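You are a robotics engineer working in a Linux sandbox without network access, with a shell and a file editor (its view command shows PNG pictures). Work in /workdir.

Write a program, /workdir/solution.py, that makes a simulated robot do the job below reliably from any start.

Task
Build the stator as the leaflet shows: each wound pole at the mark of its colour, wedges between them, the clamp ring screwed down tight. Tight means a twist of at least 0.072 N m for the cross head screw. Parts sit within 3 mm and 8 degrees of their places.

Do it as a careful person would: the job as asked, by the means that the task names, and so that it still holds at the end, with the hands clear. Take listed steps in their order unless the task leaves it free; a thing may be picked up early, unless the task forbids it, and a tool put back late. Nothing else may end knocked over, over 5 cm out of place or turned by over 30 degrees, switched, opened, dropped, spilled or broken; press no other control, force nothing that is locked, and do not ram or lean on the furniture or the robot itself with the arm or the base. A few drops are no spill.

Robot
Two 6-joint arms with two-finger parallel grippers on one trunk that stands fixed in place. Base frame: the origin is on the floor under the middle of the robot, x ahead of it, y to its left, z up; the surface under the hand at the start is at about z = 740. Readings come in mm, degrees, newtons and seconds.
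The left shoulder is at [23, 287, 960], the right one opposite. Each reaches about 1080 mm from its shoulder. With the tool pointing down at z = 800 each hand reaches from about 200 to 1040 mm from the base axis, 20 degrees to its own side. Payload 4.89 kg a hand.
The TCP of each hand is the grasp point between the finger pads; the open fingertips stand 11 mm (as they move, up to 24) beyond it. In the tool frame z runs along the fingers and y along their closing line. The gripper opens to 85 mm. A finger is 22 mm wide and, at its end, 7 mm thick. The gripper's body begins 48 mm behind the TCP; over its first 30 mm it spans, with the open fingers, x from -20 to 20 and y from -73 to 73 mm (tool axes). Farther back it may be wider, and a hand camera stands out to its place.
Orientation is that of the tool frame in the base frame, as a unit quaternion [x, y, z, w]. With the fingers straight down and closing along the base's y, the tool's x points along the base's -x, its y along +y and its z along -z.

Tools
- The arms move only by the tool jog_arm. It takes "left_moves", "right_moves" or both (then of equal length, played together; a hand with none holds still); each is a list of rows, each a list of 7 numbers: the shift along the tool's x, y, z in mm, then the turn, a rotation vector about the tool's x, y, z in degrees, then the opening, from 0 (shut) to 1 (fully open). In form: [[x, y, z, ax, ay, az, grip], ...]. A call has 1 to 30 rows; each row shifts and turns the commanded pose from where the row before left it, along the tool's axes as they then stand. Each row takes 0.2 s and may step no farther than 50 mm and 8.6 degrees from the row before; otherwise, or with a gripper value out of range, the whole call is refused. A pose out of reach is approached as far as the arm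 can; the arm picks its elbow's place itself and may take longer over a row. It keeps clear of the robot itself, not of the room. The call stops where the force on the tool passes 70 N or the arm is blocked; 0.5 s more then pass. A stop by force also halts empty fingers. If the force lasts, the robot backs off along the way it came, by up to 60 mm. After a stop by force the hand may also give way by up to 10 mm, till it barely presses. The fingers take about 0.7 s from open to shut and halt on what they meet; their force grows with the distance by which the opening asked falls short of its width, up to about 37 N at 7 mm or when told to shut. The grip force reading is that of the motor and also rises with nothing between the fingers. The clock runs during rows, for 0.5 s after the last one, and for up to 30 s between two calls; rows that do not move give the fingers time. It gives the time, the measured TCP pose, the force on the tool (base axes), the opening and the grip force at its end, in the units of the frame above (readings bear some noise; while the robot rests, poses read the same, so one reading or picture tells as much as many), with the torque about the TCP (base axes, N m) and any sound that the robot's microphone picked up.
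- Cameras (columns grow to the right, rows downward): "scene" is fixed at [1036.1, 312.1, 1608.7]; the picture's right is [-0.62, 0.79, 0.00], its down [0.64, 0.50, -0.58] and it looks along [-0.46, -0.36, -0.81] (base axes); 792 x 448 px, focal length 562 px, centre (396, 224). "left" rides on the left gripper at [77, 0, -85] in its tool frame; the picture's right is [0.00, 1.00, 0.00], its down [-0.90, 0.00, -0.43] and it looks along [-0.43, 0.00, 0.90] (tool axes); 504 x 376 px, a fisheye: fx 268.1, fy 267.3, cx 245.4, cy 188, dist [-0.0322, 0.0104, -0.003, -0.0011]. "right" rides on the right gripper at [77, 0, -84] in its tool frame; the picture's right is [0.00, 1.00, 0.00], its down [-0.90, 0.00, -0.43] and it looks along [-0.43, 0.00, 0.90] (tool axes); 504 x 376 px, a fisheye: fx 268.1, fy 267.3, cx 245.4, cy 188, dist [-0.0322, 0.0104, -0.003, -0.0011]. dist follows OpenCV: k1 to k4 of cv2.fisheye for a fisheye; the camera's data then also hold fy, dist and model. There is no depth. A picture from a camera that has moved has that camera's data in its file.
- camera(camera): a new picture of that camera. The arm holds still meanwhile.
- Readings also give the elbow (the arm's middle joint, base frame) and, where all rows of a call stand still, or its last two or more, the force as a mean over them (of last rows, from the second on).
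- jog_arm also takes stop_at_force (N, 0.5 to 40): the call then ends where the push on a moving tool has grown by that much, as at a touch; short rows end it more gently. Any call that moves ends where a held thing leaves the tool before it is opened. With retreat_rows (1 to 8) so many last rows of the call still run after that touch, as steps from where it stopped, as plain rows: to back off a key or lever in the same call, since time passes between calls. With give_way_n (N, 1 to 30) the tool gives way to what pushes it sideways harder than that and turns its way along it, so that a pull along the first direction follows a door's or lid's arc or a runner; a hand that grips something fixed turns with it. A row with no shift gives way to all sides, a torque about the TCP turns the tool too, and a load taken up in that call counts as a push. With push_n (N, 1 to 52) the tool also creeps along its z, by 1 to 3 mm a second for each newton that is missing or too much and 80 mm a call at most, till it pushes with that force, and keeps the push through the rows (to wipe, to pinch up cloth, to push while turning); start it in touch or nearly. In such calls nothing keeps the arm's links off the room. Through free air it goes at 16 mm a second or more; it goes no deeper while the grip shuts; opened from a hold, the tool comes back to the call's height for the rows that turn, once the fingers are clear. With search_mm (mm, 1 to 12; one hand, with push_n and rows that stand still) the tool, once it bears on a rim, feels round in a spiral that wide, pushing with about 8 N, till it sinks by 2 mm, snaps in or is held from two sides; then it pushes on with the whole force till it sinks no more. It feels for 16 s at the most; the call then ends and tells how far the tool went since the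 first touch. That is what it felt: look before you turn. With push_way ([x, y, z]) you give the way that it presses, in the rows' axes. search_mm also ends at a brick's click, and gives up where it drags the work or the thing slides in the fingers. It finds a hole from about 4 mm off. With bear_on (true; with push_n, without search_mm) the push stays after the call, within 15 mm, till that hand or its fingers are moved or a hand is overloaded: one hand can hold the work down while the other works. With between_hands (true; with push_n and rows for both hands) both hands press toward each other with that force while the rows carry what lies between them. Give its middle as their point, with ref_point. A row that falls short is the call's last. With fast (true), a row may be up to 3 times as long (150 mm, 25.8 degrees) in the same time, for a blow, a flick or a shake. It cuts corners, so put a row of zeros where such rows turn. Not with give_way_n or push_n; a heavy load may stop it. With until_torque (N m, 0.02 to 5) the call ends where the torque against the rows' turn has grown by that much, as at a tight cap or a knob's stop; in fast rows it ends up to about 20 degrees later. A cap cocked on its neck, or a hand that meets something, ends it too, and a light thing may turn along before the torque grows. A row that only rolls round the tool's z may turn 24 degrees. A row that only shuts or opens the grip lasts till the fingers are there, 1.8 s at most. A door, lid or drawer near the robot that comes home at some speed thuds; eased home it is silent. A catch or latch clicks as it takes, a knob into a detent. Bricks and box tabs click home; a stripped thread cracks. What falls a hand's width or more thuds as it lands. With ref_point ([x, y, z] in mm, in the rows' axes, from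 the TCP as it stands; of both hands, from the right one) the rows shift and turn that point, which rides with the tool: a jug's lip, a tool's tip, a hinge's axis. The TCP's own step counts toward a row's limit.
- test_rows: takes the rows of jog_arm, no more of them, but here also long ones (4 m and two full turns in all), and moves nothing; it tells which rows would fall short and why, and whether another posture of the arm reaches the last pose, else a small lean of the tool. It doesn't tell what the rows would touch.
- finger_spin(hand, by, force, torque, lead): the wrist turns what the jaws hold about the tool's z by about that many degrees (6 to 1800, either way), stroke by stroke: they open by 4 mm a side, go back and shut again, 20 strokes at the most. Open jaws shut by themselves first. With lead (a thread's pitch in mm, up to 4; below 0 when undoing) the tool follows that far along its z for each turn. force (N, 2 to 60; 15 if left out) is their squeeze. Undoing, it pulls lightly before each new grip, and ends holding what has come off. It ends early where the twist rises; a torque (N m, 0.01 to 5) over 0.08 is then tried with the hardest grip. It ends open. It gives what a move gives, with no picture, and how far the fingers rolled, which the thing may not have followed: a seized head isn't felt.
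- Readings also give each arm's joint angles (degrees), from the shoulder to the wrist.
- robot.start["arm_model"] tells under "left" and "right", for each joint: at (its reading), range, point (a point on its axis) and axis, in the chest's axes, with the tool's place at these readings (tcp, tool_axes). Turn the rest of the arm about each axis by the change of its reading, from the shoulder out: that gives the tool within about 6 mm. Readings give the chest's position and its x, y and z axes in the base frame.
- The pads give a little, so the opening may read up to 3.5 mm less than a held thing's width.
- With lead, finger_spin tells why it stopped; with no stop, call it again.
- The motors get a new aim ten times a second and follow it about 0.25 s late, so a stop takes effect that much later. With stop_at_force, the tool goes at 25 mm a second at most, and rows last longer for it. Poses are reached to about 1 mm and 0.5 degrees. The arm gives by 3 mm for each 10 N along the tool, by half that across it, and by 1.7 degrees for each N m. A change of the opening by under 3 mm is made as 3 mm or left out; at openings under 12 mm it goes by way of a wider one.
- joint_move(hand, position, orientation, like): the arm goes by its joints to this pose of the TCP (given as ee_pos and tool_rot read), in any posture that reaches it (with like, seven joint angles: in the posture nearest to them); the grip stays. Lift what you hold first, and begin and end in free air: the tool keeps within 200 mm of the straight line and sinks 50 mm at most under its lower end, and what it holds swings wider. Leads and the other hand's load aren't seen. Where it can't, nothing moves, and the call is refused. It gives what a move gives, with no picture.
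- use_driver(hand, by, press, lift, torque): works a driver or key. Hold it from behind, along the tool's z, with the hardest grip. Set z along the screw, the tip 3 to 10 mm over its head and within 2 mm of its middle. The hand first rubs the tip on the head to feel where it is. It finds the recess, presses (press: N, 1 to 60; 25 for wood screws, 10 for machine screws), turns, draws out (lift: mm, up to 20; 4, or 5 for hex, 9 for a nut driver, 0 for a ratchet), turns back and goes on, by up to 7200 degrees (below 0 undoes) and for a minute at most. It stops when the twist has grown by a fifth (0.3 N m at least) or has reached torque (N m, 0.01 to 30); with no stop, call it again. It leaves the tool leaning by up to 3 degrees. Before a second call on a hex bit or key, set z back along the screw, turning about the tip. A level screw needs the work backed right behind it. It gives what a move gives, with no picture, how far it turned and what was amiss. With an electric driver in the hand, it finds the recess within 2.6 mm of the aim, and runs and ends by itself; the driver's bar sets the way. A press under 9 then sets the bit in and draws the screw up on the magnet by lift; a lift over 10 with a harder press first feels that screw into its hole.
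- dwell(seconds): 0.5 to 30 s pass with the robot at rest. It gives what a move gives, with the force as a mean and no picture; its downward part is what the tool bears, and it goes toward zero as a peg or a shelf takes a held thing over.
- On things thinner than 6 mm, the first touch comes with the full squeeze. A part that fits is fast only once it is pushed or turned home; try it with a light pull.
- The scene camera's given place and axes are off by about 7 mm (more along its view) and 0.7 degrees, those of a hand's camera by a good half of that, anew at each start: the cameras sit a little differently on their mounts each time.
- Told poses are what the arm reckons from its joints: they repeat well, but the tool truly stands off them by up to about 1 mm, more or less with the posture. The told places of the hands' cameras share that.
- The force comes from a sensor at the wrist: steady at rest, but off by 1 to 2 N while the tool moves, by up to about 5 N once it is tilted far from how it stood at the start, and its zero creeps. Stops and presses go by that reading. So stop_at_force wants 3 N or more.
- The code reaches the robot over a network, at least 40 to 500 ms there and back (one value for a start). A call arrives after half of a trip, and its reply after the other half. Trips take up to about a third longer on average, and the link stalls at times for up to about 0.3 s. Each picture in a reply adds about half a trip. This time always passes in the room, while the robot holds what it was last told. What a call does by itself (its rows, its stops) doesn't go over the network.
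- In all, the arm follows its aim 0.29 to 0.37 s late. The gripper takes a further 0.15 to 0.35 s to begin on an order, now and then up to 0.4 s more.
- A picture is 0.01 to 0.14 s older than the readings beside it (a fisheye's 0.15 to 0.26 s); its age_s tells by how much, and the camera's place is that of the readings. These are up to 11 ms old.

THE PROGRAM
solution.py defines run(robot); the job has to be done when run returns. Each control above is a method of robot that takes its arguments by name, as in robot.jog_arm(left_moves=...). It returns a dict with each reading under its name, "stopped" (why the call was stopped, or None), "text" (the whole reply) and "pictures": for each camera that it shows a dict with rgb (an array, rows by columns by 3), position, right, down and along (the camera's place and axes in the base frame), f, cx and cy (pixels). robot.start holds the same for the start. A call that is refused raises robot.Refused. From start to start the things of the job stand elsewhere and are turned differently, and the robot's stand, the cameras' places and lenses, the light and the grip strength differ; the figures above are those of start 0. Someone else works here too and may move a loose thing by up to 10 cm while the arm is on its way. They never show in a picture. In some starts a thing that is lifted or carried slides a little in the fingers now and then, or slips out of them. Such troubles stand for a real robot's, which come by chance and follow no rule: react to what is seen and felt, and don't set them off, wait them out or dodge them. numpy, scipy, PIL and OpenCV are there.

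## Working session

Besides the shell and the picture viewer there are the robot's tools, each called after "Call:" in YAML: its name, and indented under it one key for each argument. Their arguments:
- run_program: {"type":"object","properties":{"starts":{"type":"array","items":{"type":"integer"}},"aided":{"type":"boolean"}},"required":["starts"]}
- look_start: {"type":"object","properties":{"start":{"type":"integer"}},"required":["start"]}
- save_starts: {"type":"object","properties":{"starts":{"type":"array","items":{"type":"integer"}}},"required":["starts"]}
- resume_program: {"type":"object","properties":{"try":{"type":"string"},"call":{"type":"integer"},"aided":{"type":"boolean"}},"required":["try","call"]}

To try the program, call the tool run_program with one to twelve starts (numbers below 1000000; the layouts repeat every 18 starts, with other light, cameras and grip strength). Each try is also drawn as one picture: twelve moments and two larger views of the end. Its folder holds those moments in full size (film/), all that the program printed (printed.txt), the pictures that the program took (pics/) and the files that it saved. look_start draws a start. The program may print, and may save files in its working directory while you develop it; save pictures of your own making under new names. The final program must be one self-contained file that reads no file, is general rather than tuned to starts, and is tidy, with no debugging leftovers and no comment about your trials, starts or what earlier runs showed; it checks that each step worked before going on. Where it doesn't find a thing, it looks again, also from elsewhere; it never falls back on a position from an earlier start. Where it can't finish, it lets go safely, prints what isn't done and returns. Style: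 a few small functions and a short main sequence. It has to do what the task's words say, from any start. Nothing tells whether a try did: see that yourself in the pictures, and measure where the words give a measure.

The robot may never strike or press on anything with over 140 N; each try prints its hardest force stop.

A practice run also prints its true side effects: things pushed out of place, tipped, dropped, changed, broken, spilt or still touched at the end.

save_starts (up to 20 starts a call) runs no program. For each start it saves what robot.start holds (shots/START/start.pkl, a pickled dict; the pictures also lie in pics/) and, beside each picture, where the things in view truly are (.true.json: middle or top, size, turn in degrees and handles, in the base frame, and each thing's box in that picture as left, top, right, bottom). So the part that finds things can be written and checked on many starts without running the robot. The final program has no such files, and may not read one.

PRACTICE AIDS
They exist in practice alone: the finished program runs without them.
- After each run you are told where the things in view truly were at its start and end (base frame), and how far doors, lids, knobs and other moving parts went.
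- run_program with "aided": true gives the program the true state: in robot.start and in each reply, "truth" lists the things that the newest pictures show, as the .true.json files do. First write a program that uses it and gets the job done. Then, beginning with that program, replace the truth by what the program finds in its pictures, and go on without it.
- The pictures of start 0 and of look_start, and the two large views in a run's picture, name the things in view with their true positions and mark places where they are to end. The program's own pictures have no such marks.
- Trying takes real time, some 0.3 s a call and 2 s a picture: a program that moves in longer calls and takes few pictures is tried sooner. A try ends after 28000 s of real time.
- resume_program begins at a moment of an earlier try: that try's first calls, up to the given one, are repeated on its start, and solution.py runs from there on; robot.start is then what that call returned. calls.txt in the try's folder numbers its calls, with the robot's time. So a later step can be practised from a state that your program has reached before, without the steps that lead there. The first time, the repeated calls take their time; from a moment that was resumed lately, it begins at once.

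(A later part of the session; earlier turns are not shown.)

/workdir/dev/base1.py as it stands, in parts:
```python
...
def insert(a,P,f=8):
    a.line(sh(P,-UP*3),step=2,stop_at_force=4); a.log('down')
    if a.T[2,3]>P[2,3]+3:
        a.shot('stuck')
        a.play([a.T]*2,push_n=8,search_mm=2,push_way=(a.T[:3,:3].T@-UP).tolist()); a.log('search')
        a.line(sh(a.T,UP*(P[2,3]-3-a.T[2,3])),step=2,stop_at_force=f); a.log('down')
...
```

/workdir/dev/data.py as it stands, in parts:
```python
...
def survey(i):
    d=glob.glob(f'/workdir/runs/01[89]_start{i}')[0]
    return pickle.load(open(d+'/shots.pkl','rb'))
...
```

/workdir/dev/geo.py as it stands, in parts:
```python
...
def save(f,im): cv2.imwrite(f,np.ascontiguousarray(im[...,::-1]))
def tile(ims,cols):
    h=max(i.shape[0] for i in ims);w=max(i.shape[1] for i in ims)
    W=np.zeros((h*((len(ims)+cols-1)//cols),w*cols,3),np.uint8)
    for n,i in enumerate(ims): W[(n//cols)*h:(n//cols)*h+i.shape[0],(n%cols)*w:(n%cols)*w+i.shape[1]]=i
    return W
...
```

View /tmp/a.png

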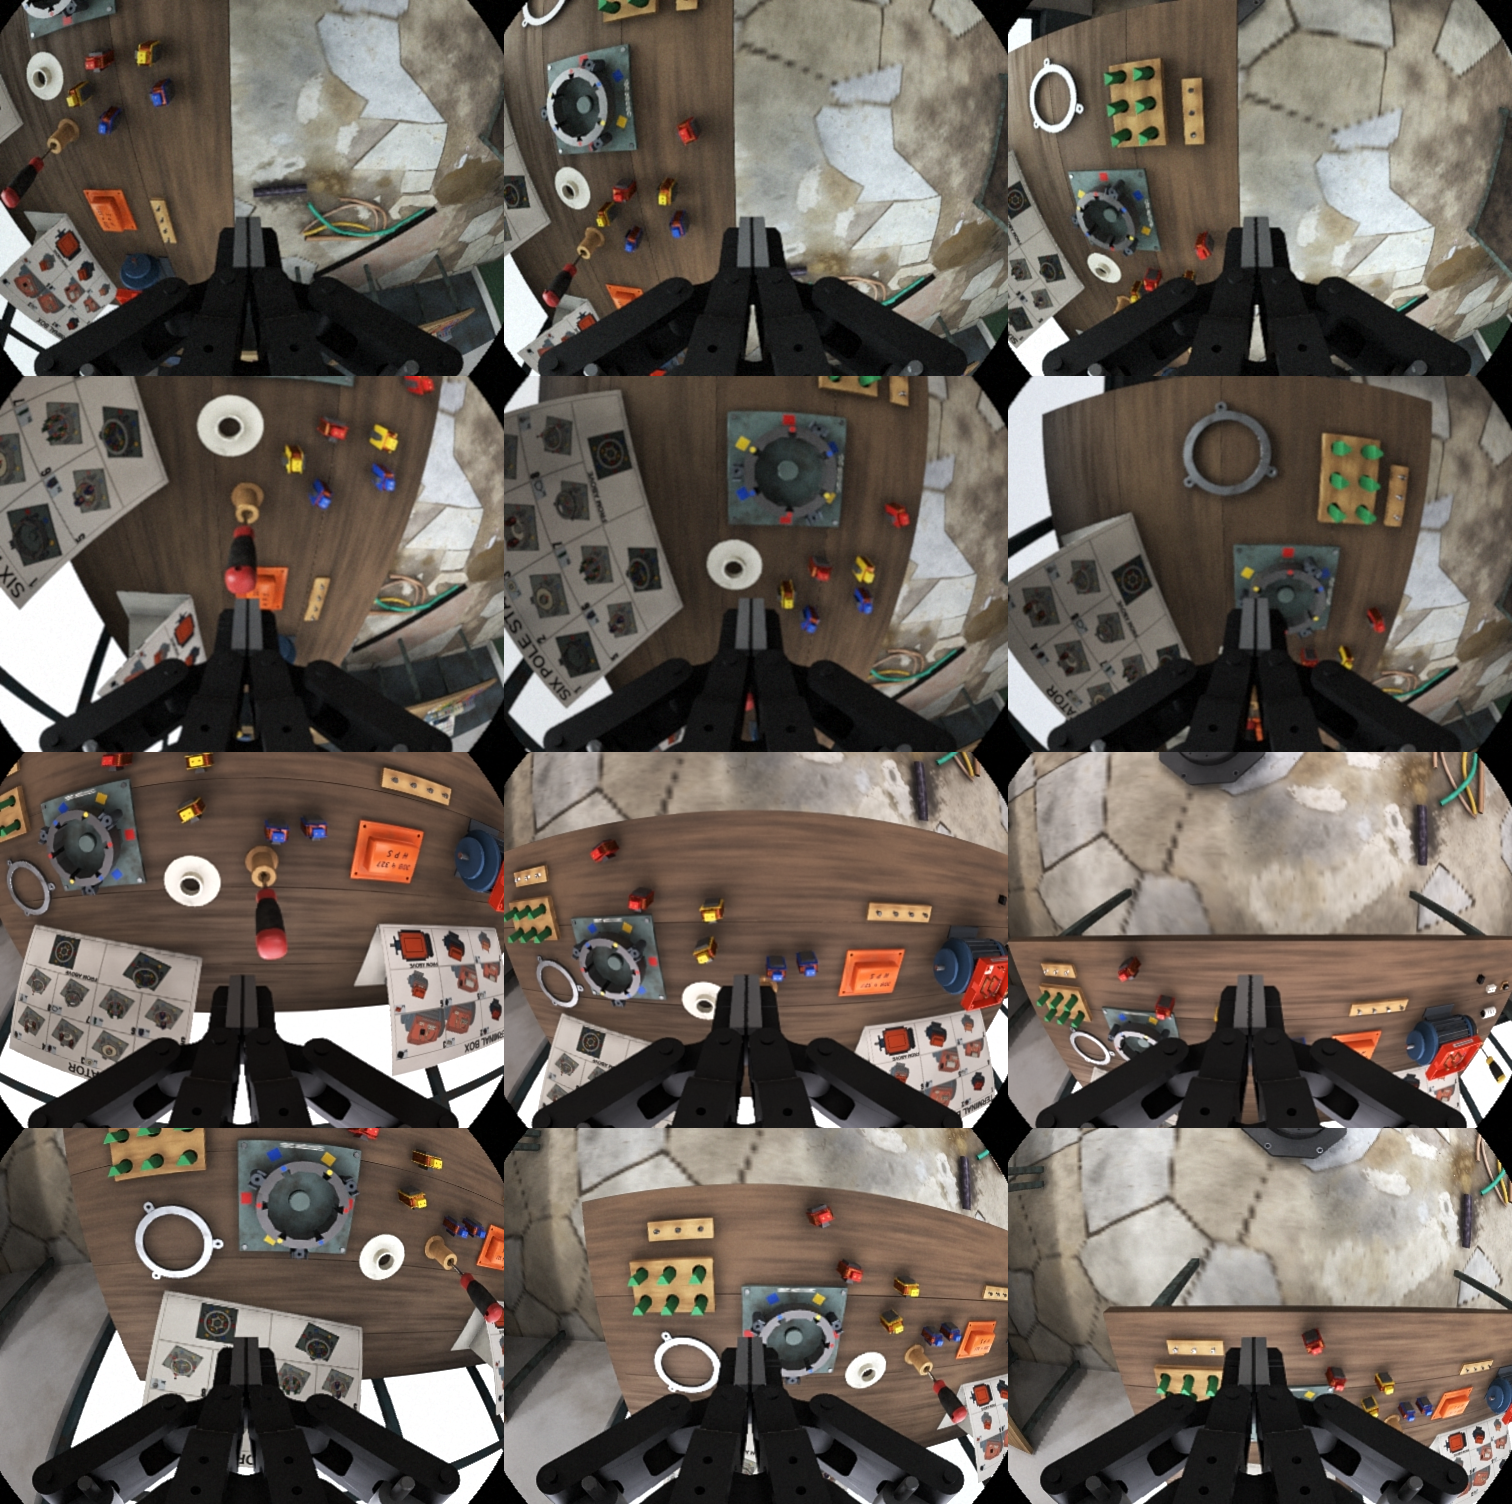

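```bash
cd /workdir; python - <<'EOF'
import sys; sys.path.insert(0,'/workdir/dev')
from geo import *; from data import *
ims=[]
for i in range(18):
    S=survey(i); J,y=jig(i)
    ims.append(S[4]['rgb'][:230,120:504] if y==0 else S[4]['rgb'][40:270,80:464])
    ims.append(S[1]['rgb'][:230,0:230] if y==0 else S[0]['rgb'][:230,60:290])
save('/tmp/a.png',tile([np.hstack(ims[2*i:2*i+2]) for i in range(18)],3))
EOF
```

```text
(no output)
```

View /tmp/a.png

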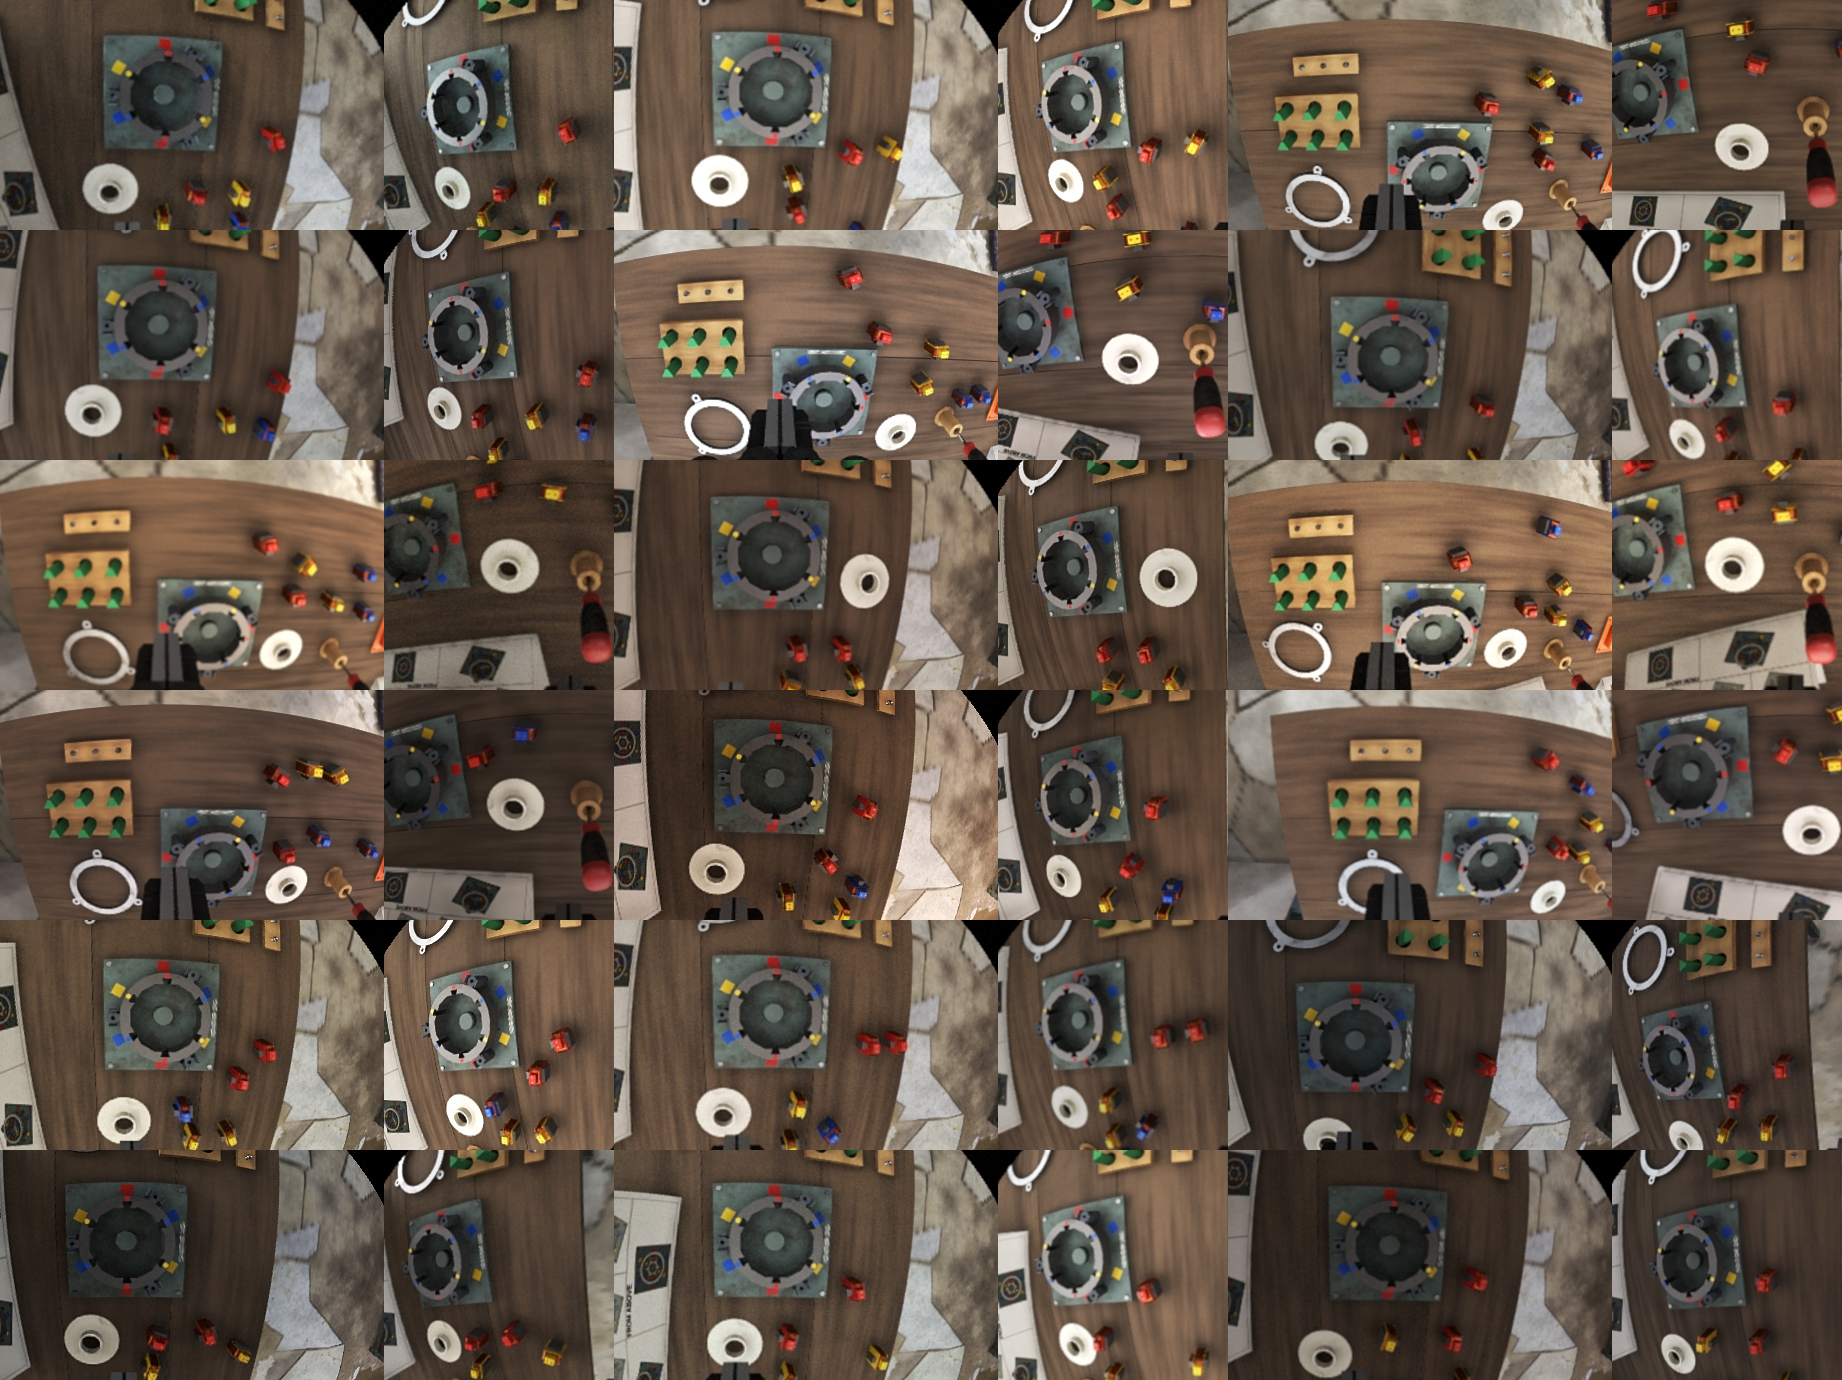

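```bash
cd /workdir; ls; ls dev; cat dev/data.py dev/geo.py dev/show.py dev/base1.py
```

```text
dev
pics
runs
shots
solution.py
start0
base0.py
base1.py
data.py
geo.py
mont.py
show.py
vis0.py
import glob,pickle,json,numpy as np
def survey(i):
    d=glob.glob(f'/workdir/runs/01[89]_start{i}')[0]
    return pickle.load(open(d+'/shots.pkl','rb'))
def truths(i):
    T={}
    for s in survey(i):
        for t in s['truth'] or []: T[(t['name'],tuple(np.round(np.array(t['centre'])/12)))]=t
    for f in glob.glob(f'/workdir/shots/{i}/pics/*.true.json'):
        d=json.load(open(f)); d=d if isinstance(d,list) else d.get('things',d)
        for t in d: T[(t['name'],tuple(np.round(np.array(t['centre'])/12)))]=t
    L=[]
    for t in T.values():
        if not any(t['name']==u['name'] and np.linalg.norm(np.subtract(t['centre'],u['centre']))<15 for u in L): L.append(t)
    return L
def jig(i):
    W=np.mean([t['centre'][:2] for t in truths(i) if 'wedge' in t['name']],0); y=[t['yaw'] for t in truths(i) if 'wedge' in t['name']][0]
    return (W+[210,-95.5],0) if abs(y+90)<5 else (W+[95.5,210],90)
import numpy as np, cv2, pickle
from scipy.spatial.transform import Rotation as Rot
from scipy.optimize import least_squares
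class V:
    def __init__(s,p,corr=np.zeros(6)):
        s.p=p; s.rgb=p['rgb']; s.f=np.array([p['f'],p.get('fy',p['f'])]); s.c=np.array([p['cx'],p['cy']]); s.k=p.get('dist')
        R=np.array([p['right'],p['down'],p['along']]).T
        U,_,Vt=np.linalg.svd(R); s.R0=U@Vt; s.t0=np.array(p['position'],float); s.set(corr)
    def set(s,corr):
        s.t=s.t0+s.R0@corr[:3]; s.R=s.R0@Rot.from_rotvec(np.radians(corr[3:6])).as_matrix(); return s
    def proj(s,P):
        q=(np.asarray(P,float)-s.t)@s.R
        if s.k is None: return q[...,:2]/q[...,2:]*s.f+s.c
        r=np.hypot(q[...,0],q[...,1])+1e-12; th=np.arctan2(r,q[...,2]); t2=th*th; k=s.k
        d=th*(1+t2*(k[0]+t2*(k[1]+t2*(k[2]+t2*k[3]))))
        return q[...,:2]*(d/r)[...,None]*s.f+s.c
    def ray(s,uv):
        m=(np.asarray(uv,float)-s.c)/s.f
        if s.k is None: q=np.concatenate([m,np.ones(m.shape[:-1]+(1,))],-1); q/=np.linalg.norm(q,axis=-1,keepdims=True); return q@s.R.T
        d=np.linalg.norm(m,axis=-1)+1e-12; th=d.copy(); k=s.k
        for _ in range(8):
            t2=th*th; th=d/(1+t2*(k[0]+t2*(k[1]+t2*(k[2]+t2*k[3]))))
        return np.concatenate([m*(np.sin(th)/d)[...,None],np.cos(th)[...,None]],-1)@s.R.T
    def at(s,uv,z):
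        r=s.ray(uv); return s.t+r*((z-s.t[2])/r[...,2])[...,None]
    def plane(s,o,ex,ey,half,res,grid=None):
        g=np.arange(-half,half+1e-6,res); X,Y=np.meshgrid(g,-g)
        P=np.asarray(o,float)+X[...,None]*np.asarray(ex,float)+Y[...,None]*np.asarray(ey,float)
        uv=s.proj(P).astype(np.float32); im=cv2.remap(s.rgb,uv[...,0],uv[...,1],cv2.INTER_CUBIC)
        if grid:
            im=im.copy()
            for v in np.arange(-(half//grid)*grid,half+1e-6,grid):
                i=int(round((v+half)/res))
                for w in np.arange(-(half//grid)*grid,half+1e-6,grid):
                    j=int(round((w+half)/res)); cv2.drawMarker(im,(i,j),(0,255,255) if v and w else (255,0,255),cv2.MARKER_CROSS,5,1)
                cv2.putText(im,f'{v:g}',(i-6,10),0,0.35,(255,255,255)); cv2.putText(im,f'{-v:g}',(0,i+3),0,0.35,(255,255,255))
        return im
    def top(s,o,half,res,yaw=0,grid=None):
        a=np.radians(yaw); return s.plane(o,[np.cos(a),np.sin(a),0],[-np.sin(a),np.cos(a),0],half,res,grid)
def save(f,im): cv2.imwrite(f,np.ascontiguousarray(im[...,::-1]))
def tile(ims,cols):
    h=max(i.shape[0] for i in ims);w=max(i.shape[1] for i in ims)
    W=np.zeros((h*((len(ims)+cols-1)//cols),w*cols,3),np.uint8)
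    for n,i in enumerate(ims): W[(n//cols)*h:(n//cols)*h+i.shape[0],(n%cols)*w:(n%cols)*w+i.shape[1]]=i
    return W
def tri(vs,uvs):
    A=np.zeros((3,3));b=np.zeros(3)
    for v,uv in zip(vs,uvs):
        r=v.ray(uv);M=np.eye(3)-np.outer(r,r);A+=M;b+=M@v.t
    return np.linalg.solve(A,b)
import sys,glob; sys.path.insert(0,'/workdir/dev')
from geo import *
# show.py run scale cols idx...
d=sorted(glob.glob('/workdir/runs/*'))[-1] if sys.argv[1]=='last' else glob.glob(f'/workdir/runs/{sys.argv[1]}*')[0]
S=pickle.load(open(d+'/shots.pkl','rb')); print([(i,s['tag']) for i,s in enumerate(S)])
sc=float(sys.argv[2]); ims=[]
for i in sys.argv[4:]:
    im=cv2.resize(S[int(i)]['rgb'],None,fx=sc,fy=sc,interpolation=cv2.INTER_CUBIC); cv2.putText(im,i+' '+S[int(i)]['tag'],(5,18),0,0.6,(255,255,0)); ims.append(im)
if ims: save('/tmp/a.png',tile(ims,int(sys.argv[3])))
import numpy as np, cv2, pickle, time
from scipy.spatial.transform import Rotation as Rot
UP=np.array([0,0,1.])
FLIP=np.diag([-1.,1,-1])
def rz(a): return Rot.from_euler('z',a,degrees=True).as_matrix()
def pose(p,R=np.eye(3)):
    T=np.eye(4); T[:3,:3]=R; T[:3,3]=p; return T
def down(yaw,tilt=0.): return Rot.from_euler('ZY',[yaw,-tilt],degrees=True).as_matrix()@FLIP
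def sh(T,d): return pose(T[:3,3]+d,T[:3,:3])
def tip(w): return np.sqrt(57.5**2-(37-(85.4-w)/2)**2)-33
SHOTS=[]
class Arm:
    def __init__(s,robot,name):
        s.robot=robot; s.name=name; s.side=1 if name=='right' else -1
        s.base=np.array([60,-420.*s.side,960]); s.r=robot.start; s.grip=min(1,s.width/85) if s.r[name+'_grasp_force']<10 else 0
    @property
    def T(s): return pose(s.r[s.name+'_ee_pos'],Rot.from_quat(s.r[s.name+'_tool_rot']).as_matrix())
    @property
    def width(s): return s.r[s.name+'_gripper_width']
    def log(s,tag=''):
        r=s.r;n=s.name
        e=Rot.from_matrix(s.T[:3,:3]@FLIP).as_euler('ZYX',degrees=True).round(1).tolist()
        print(f"{r['time']:.1f} {tag} {n[0]} p{r[n+'_ee_pos']} e{e} F{r[n+'_contact_force']} M{r[n+'_torque']} w{s.width} g{r[n+'_grasp_force']}",(r['stopped'] or '')[:90], {k:v for k,v in r.items() if not k.startswith(('left','right','chest','text','time','truth','pictures','stopped','arm_model','stops so'))} or '')
    def ik(s,T):
        W=T[:3,3]-242*T[:3,2]-s.base; phi=np.arctan2(W[1],W[0])-np.arcsin(s.side*133.5/np.hypot(W[0],W[1]))
        Rh=Rot.from_euler('z',phi).as_matrix(); p,w,r=Rot.from_matrix(Rh.T@T[:3,:3]@FLIP).as_euler('YXZ')
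        Q=Rh.T@W-100*np.array([np.cos(p),0,-np.sin(p)])
        return np.array([phi,Q[0],T[2,3],p,w,r]),np.hypot(Q[0],Q[2])
    def fk(s,u):
        phi,rho,z,p,w,r=u; Rh=Rot.from_euler('z',phi).as_matrix(); R=Rh@Rot.from_euler('YXZ',[p,w,r]).as_matrix()@FLIP
        P=s.base+Rh@np.array([rho+100*np.cos(p),s.side*133.5,0])+242*R[:,2]; P[2]=z; return pose(P,R)
    def play(s,Ts,**kw):
        rows=[];A=s.T
        for B in Ts:
            D=np.linalg.inv(A)@B; rows.append([*D[:3,3],*Rot.from_matrix(D[:3,:3]).as_rotvec(degrees=True),s.grip]); A=B
        for i in range(0,len(rows),30):
            s.r=s.robot.jog_arm(**{s.name+'_moves':np.array(rows[i:i+30]).tolist()},**kw)
            if s.r['stopped']: break
    def swing(s,T):
        a,b=s.ik(s.T)[0],s.ik(T)[0]; n=1
        while True:
            Ts=[s.fk(a+(b-a)*i/n) for i in range(n+1)]
            if all(np.linalg.norm(A[:3,3]-B[:3,3])<45 and Rot.from_matrix(A[:3,:3].T@B[:3,:3]).magnitude()<np.radians(8.4) for A,B in zip(Ts,Ts[1:])): break
            n+=1
        s.play(Ts[1:])
    def line(s,T,step=30,**kw):
        A=s.T; rv=Rot.from_matrix(A[:3,:3].T@T[:3,:3]).as_rotvec(); d=T[:3,3]-A[:3,3]
        n=int(max(np.linalg.norm(d)/step,np.degrees(np.linalg.norm(rv))/8))+1
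        s.play([pose(A[:3,3]+d*i/n,A[:3,:3]@Rot.from_rotvec(rv*i/n).as_matrix()) for i in range(1,n+1)],**kw)
    def exact(s,T,n=2):
        s.line(T)
        for _ in range(n):
            if np.linalg.norm(s.T[:3,3]-T[:3,3])<0.2: break
            s.line(T)
    def fingers(s,w):
        s.grip=w/85; s.play([s.T])
    def go(s,T,z=900):
        print('stretch',s.ik(T)[1].round(),np.degrees(s.ik(T)[0][5]).round())
        A=s.T
        if A[2,3]<z: s.line(sh(A,UP*(z-A[2,3])))
        s.swing(sh(T,UP*max(0,z-T[2,3]))); s.exact(T)
    def shot(s,tag='',cam=None):
        cam=cam or s.name
        r=s.robot.camera(camera=cam); p=dict(r['pictures'][cam]); p.update(tag=tag,hand=cam,T=s.T,width=s.width,truth=r.get('truth'))
        SHOTS.append(p); pickle.dump(SHOTS,open('shots.pkl','wb')); return r
def truth(r,name):
    for t in r.get('truth') or []:
        if name in t['name']: print('   TRUE',t['name'],t['centre'],t['yaw'],t['tilt'],t['foot_top_z'])
H=np.array([660,-115,0.])
def polar(r,a,z=0): return np.array([r*np.cos(np.radians(a)),r*np.sin(np.radians(a)),z])
def gp(c,yaw,tilt,w,depth):
    """grasp pose with the pad's lower end `depth` beyond point c"""
    R=down(yaw,tilt); return pose(np.array(c,float)-R[:,2]*(tip(w)-depth),R)
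def insert(a,P,f=8):
    a.line(sh(P,-UP*3),step=2,stop_at_force=4); a.log('down')
    if a.T[2,3]>P[2,3]+3:
        a.shot('stuck')
        a.play([a.T]*2,push_n=8,search_mm=2,push_way=(a.T[:3,:3].T@-UP).tolist()); a.log('search')
        a.line(sh(a.T,UP*(P[2,3]-3-a.T[2,3])),step=2,stop_at_force=f); a.log('down')
def pole(a,p,yaw,slot,flip,tilt):
    c=np.array([*p,793])-polar(1.2,yaw)
    a.fingers(30)
    G=gp(c,yaw+flip,tilt,12,5); a.go(sh(G,UP*25)); a.log('above'); a.exact(G); a.log('at')
    a.fingers(0); a.log('shut'); a.shot('gripped')
    P=gp(H+polar(41.1,slot,803),slot+flip,tilt,12,5)
    a.go(sh(P,UP*45)); a.log('over'); a.shot('over'); a.exact(sh(P,UP*33)); a.log('near'); print(P[:3,3])
    insert(a,P)
    a.fingers(22); a.line(sh(a.T,UP*50)); a.shot('placed')
def wedge(a,p,slot,flip,push):
    a.fingers(26)
    G=gp([*p,799],-90+flip,0,14,12); a.go(sh(G,UP*25),870); a.exact(G); a.fingers(0); a.log('shut'); None
    P=gp(H+polar(44,slot,805),slot+flip,0,14,12)
    a.go(sh(P,UP*62),890); a.exact(sh(P,UP*50)); a.log('near'); print(P[:3,3])
    insert(a,sh(P,UP*(3 if push else 18)))
    a.fingers(19); a.line(sh(a.T,UP*50)); None
```

```bash
cd /workdir; cat dev/vis0.py; cat /tmp/e0.py; cat solution.py; ls runs | tail -40
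```

```text
class View:
    def __init__(s,p,corr=np.zeros(6)):
        s.rgb=p['rgb']; s.f=np.array([p['f'],p.get('fy',p['f'])]); s.c=np.array([p['cx'],p['cy']]); s.k=p.get('dist')
        s.R0=Rot.from_matrix(np.array([p['right'],p['down'],p['along']]).T).as_matrix(); s.t0=np.array(p['position'],float); s.set(corr)
    def set(s,corr):
        s.t=s.t0+s.R0@corr[:3]; s.R=s.R0@Rot.from_rotvec(np.radians(corr[3:6])).as_matrix(); return s
    def proj(s,P):
        q=(np.asarray(P,float)-s.t)@s.R
        r=np.hypot(q[...,0],q[...,1])+1e-12; th=np.arctan2(r,q[...,2]); t2=th*th; k=s.k
        d=th*(1+t2*(k[0]+t2*(k[1]+t2*(k[2]+t2*k[3]))))
        return q[...,:2]*(d/r)[...,None]*s.f+s.c
    def ray(s,uv):
        m=(np.asarray(uv,float)-s.c)/s.f
        d=np.linalg.norm(m,axis=-1)+1e-12; th=d.copy(); k=s.k
        for _ in range(8):
            t2=th*th; th=d/(1+t2*(k[0]+t2*(k[1]+t2*(k[2]+t2*k[3]))))
        return np.concatenate([m*(np.sin(th)/d)[...,None],np.cos(th)[...,None]],-1)@s.R.T
    def at(s,uv,z):
        r=s.ray(uv); return s.t+r*((z-s.t[2])/r[...,2])[...,None]
def field(rgb):
    im=np.sqrt(cv2.resize(rgb,None,fx=3,fy=3,interpolation=cv2.INTER_CUBIC).astype(np.float32)+5)
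    gx,gy=cv2.Sobel(im,-1,1,0),cv2.Sobel(im,-1,0,1)
    a,b,c=(gx*gx).sum(2),(gx*gy).sum(2),(gy*gy).sum(2); m=np.sqrt(a+c)+1e-6
    return ((a-c)+2j*b)/(m*(m+6))
def circle(r,z,n=36,a0=0,a1=360):
    a=np.radians(np.linspace(a0,a1,n,endpoint=False)); return np.c_[r*np.cos(a),r*np.sin(a),np.full(n,z)],np.c_[-np.sin(a),np.cos(a),0*a]
def search(v,F,P,D,c,half,res):
    g=np.arange(-half,half+1e-6,res); O=np.stack([*np.meshgrid(g,g),np.zeros((len(g),len(g)))],-1).reshape(-1,1,3)+c
    uv=v.proj(O+P); t=v.proj(c+P+D*0.1)-v.proj(c+P); t=t[:,0]+1j*t[:,1]; t=-(t/abs(t))**2
    ij=np.clip(np.round(uv*3+1).astype(int),0,[F.shape[1]-1,F.shape[0]-1])
    s=(F[ij[...,1],ij[...,0]]*t.conj()).real.mean(1); k=s.argmax()
    return O[k,0],s[k],s.reshape(len(g),len(g))
def head(v,S,half=6):
    F=field(v.rgb); A=circle(4.25,S[2]); 
    return search(v,F,*A,np.array([*S[:2],0]),half,0.2)
def strip(pts,step=1.):
    P=[];D=[]
    for a,b in zip(pts,pts[1:]):
        a,b=np.array(a,float),np.array(b,float); L=np.linalg.norm(b-a); n=max(1,round(L/step))
        P+=[a+(b-a)*(i+.5)/n for i in range(n)]; D+=[(b-a)/L]*n
    return np.array(P),np.array(D)
def cat(*L): return np.vstack([l[0] for l in L]),np.vstack([l[1] for l in L])
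def find_tip(v,T,TIP,g,half=10):
    F=field(v.rgb); c=T[:3,3]+T[:3,:3]@TIP; G=T[:3,3]+T[:3,:3]@g
    for half,res in((half,.4),(2,.15)):
        ax=(G-c)/np.linalg.norm(G-c); s=np.cross(ax,c-v.t); s/=np.linalg.norm(s); n=np.cross(ax,s); n*=np.sign(n@(v.t-c))
        m=lambda pts,st:strip([x*s+z*ax+k*n for x,z,k in pts],st)
        P,D=cat(m([(-3,40,0),(-3,4,0)],2),m([(3,40,0),(3,4,0)],2),m([(-3,4,0),(-1,0,0),(1,0,0),(3,4,0)],.5),m([(-2,15.5,2),(2,15.5,2)],.5))
        c,sc,M=search(v,F,P,D,c,half,res)
    return c,sc,P
def tr(r,name,near=None,quiet=False):
    L=[t for t in r.get('truth') or [] if name in t['name']]
    if near is not None: L=sorted(L,key=lambda t:np.hypot(t['centre'][0]-near[0],t['centre'][1]-near[1]))[:1]
    return L[0] if L else None
TH=43; GG=np.array([0,0,6.]); LEAN=np.eye(3)
def hold(S,yaw,TIP):
    AX=TIP0-GG
    R=down(0,TH); R=Rot.align_vectors([-UP],[R@AX/np.linalg.norm(AX)])[0].as_matrix()@R
    R=LEAN@rz(yaw)@R
    return pose(S-R@TIP,R)
def tipw(a,TIP): return a.T[:3,3]+a.T[:3,:3]@TIP
def aim(a,P,yaw,TIP,n=4):
    a.line(hold(P,yaw,TIP))
    for i in range(n):
        e=P-tipw(a,TIP)
        if np.linalg.norm(e[:2])<0.6: break
        a.line(sh(a.T,e))
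def vis(a,TIP):
    r=a.shot('tip'); c,sc,_=find_tip(View(r['pictures'][a.name]),a.T,TIP,GG); return (np.linalg.inv(a.T)@[*c,1])[:3]+[-2.67,1.84,3.0],sc
S=H+polar(76,30,801)
def lg(a,t,TIP): 
    s=tr(a.r,'screw',S,True); r=a.r
    print(f"{r['time']:.1f}",t,'tip',(tipw(a,TIP)-S).round(1),'F',r['right_contact_force'],'M',r['right_torque'][2],'w',a.width,'screw',s and (s['yaw'],s['foot_top_z'][1]),(r['stopped'] or '')[15:60])
import numpy as np, cv2, pickle, time
from scipy.spatial.transform import Rotation as Rot
UP=np.array([0,0,1.])
FLIP=np.diag([-1.,1,-1])
def rz(a): return Rot.from_euler('z',a,degrees=True).as_matrix()
def pose(p,R=np.eye(3)):
    T=np.eye(4); T[:3,:3]=R; T[:3,3]=p; return T
def down(yaw,tilt=0.): return Rot.from_euler('ZY',[yaw,-tilt],degrees=True).as_matrix()@FLIP
def sh(T,d): return pose(T[:3,3]+d,T[:3,:3])
def tip(w): return np.sqrt(57.5**2-(37-(85.4-w)/2)**2)-33
SHOTS=[]
class Arm:
    def __init__(s,robot,name):
        s.robot=robot; s.name=name; s.side=1 if name=='right' else -1
        s.base=np.array([60,-420.*s.side,960]); s.r=robot.start; s.grip=min(1,s.width/85) if s.r[name+'_grasp_force']<10 else 0
    @property
    def T(s): return pose(s.r[s.name+'_ee_pos'],Rot.from_quat(s.r[s.name+'_tool_rot']).as_matrix())
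    @property
    def width(s): return s.r[s.name+'_gripper_width']
    def log(s,tag=''):
        r=s.r;n=s.name
        e=Rot.from_matrix(s.T[:3,:3]@FLIP).as_euler('ZYX',degrees=True).round(1).tolist()
        print(f"{r['time']:.1f} {tag} {n[0]} p{r[n+'_ee_pos']} e{e} F{r[n+'_contact_force']} M{r[n+'_torque']} w{s.width} g{r[n+'_grasp_force']}",(r['stopped'] or '')[:90], {k:v for k,v in r.items() if not k.startswith(('left','right','chest','text','time','truth','pictures','stopped','arm_model','stops so'))} or '')
    def ik(s,T):
        W=T[:3,3]-242*T[:3,2]-s.base; phi=np.arctan2(W[1],W[0])-np.arcsin(s.side*133.5/np.hypot(W[0],W[1]))
        Rh=Rot.from_euler('z',phi).as_matrix(); p,w,r=Rot.from_matrix(Rh.T@T[:3,:3]@FLIP).as_euler('YXZ')
        Q=Rh.T@W-100*np.array([np.cos(p),0,-np.sin(p)])
        return np.array([phi,Q[0],T[2,3],p,w,r]),np.hypot(Q[0],Q[2])
    def fk(s,u):
        phi,rho,z,p,w,r=u; Rh=Rot.from_euler('z',phi).as_matrix(); R=Rh@Rot.from_euler('YXZ',[p,w,r]).as_matrix()@FLIP
        P=s.base+Rh@np.array([rho+100*np.cos(p),s.side*133.5,0])+242*R[:,2]; P[2]=z; return pose(P,R)
    def play(s,Ts,**kw):
        rows=[];A=s.T
        for B in Ts:
            D=np.linalg.inv(A)@B; rows.append([*D[:3,3],*Rot.from_matrix(D[:3,:3]).as_rotvec(degrees=True),s.grip]); A=B
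        for i in range(0,len(rows),30):
            s.r=s.robot.jog_arm(**{s.name+'_moves':np.array(rows[i:i+30]).tolist()},**kw)
            if s.r['stopped']: break
    def swing(s,T):
        a,b=s.ik(s.T)[0],s.ik(T)[0]; n=1
        while True:
            Ts=[s.fk(a+(b-a)*i/n) for i in range(n+1)]
            if all(np.linalg.norm(A[:3,3]-B[:3,3])<45 and Rot.from_matrix(A[:3,:3].T@B[:3,:3]).magnitude()<np.radians(8.4) for A,B in zip(Ts,Ts[1:])): break
            n+=1
        s.play(Ts[1:])
    def line(s,T,step=30,**kw):
        A=s.T; rv=Rot.from_matrix(A[:3,:3].T@T[:3,:3]).as_rotvec(); d=T[:3,3]-A[:3,3]
        n=int(max(np.linalg.norm(d)/step,np.degrees(np.linalg.norm(rv))/8))+1
        s.play([pose(A[:3,3]+d*i/n,A[:3,:3]@Rot.from_rotvec(rv*i/n).as_matrix()) for i in range(1,n+1)],**kw)
    def exact(s,T,n=2):
        s.line(T)
        for _ in range(n):
            if np.linalg.norm(s.T[:3,3]-T[:3,3])<0.2: break
            s.line(T)
    def fingers(s,w):
        s.grip=w/85; s.play([s.T])
    def go(s,T,z=900):
        print('stretch',s.ik(T)[1].round(),np.degrees(s.ik(T)[0][5]).round())
        A=s.T
        if A[2,3]<z: s.line(sh(A,UP*(z-A[2,3])))
        s.swing(sh(T,UP*max(0,z-T[2,3]))); s.exact(T)
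    def shot(s,tag='',cam=None):
        cam=cam or s.name
        r=s.robot.camera(camera=cam); p=dict(r['pictures'][cam]); p.update(tag=tag,hand=cam,T=s.T,width=s.width,truth=r.get('truth'))
        SHOTS.append(p); pickle.dump(SHOTS,open('shots.pkl','wb')); return r
def truth(r,name):
    for t in r.get('truth') or []:
        if name in t['name']: print('   TRUE',t['name'],t['centre'],t['yaw'],t['tilt'],t['foot_top_z'])
H=np.array([660,-115,0.])
def polar(r,a,z=0): return np.array([r*np.cos(np.radians(a)),r*np.sin(np.radians(a)),z])
def gp(c,yaw,tilt,w,depth):
    """grasp pose with the pad's lower end `depth` beyond point c"""
    R=down(yaw,tilt); return pose(np.array(c,float)-R[:,2]*(tip(w)-depth),R)
def insert(a,P,f=8):
    a.line(sh(P,-UP*3),step=2,stop_at_force=4); a.log('down')
    if a.T[2,3]>P[2,3]+3:
        a.shot('stuck')
        a.play([a.T]*2,push_n=8,search_mm=2,push_way=(a.T[:3,:3].T@-UP).tolist()); a.log('search')
        a.line(sh(a.T,UP*(P[2,3]-3-a.T[2,3])),step=2,stop_at_force=f); a.log('down')
def pole(a,p,yaw,slot,flip,tilt):
    c=np.array([*p,793])-polar(1.2,yaw)
    a.fingers(30)
    G=gp(c,yaw+flip,tilt,12,5); a.go(sh(G,UP*25)); a.log('above'); a.exact(G); a.log('at')
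    a.fingers(0); a.log('shut'); a.shot('gripped')
    P=gp(H+polar(41.1,slot,803),slot+flip,tilt,12,5)
    a.go(sh(P,UP*45)); a.log('over'); a.shot('over'); a.exact(sh(P,UP*33)); a.log('near'); print(P[:3,3])
    insert(a,P)
    a.fingers(22); a.line(sh(a.T,UP*50)); a.shot('placed')
def wedge(a,p,slot,flip,push):
    a.fingers(26)
    G=gp([*p,799],-90+flip,0,14,12); a.go(sh(G,UP*25),870); a.exact(G); a.fingers(0); a.log('shut'); None
    P=gp(H+polar(44,slot,805),slot+flip,0,14,12)
    a.go(sh(P,UP*62),890); a.exact(sh(P,UP*50)); a.log('near'); print(P[:3,3])
    insert(a,sh(P,UP*(3 if push else 18)))
    a.fingers(19); a.line(sh(a.T,UP*50)); None
def run(robot):
    for name in ('left','right'):
        a=Arm(robot,name); a.grip=0
        for x,tilt in ((850,15),(700,0),(480,0)):
            a.swing(pose((x,-170*a.side,1080),down(0,tilt))); a.shot('survey')
        a.swing(pose((350,-400*a.side,1150),down(0,0)))
002_start4
003_start1
004_start1
005_start1
006_start1
007_start1
008_start1
009_start1
010_start1
011_start1
012_start1
013_start1
014_start1
015_start1
016_start1
017_start1
018_start0
018_start1
018_start10
018_start11
018_start2
018_start3
018_start4
018_start5
018_start6
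018_start7
018_start8
018_start9
019_start12
019_start13
019_start14
019_start15
019_start16
019_start17
```

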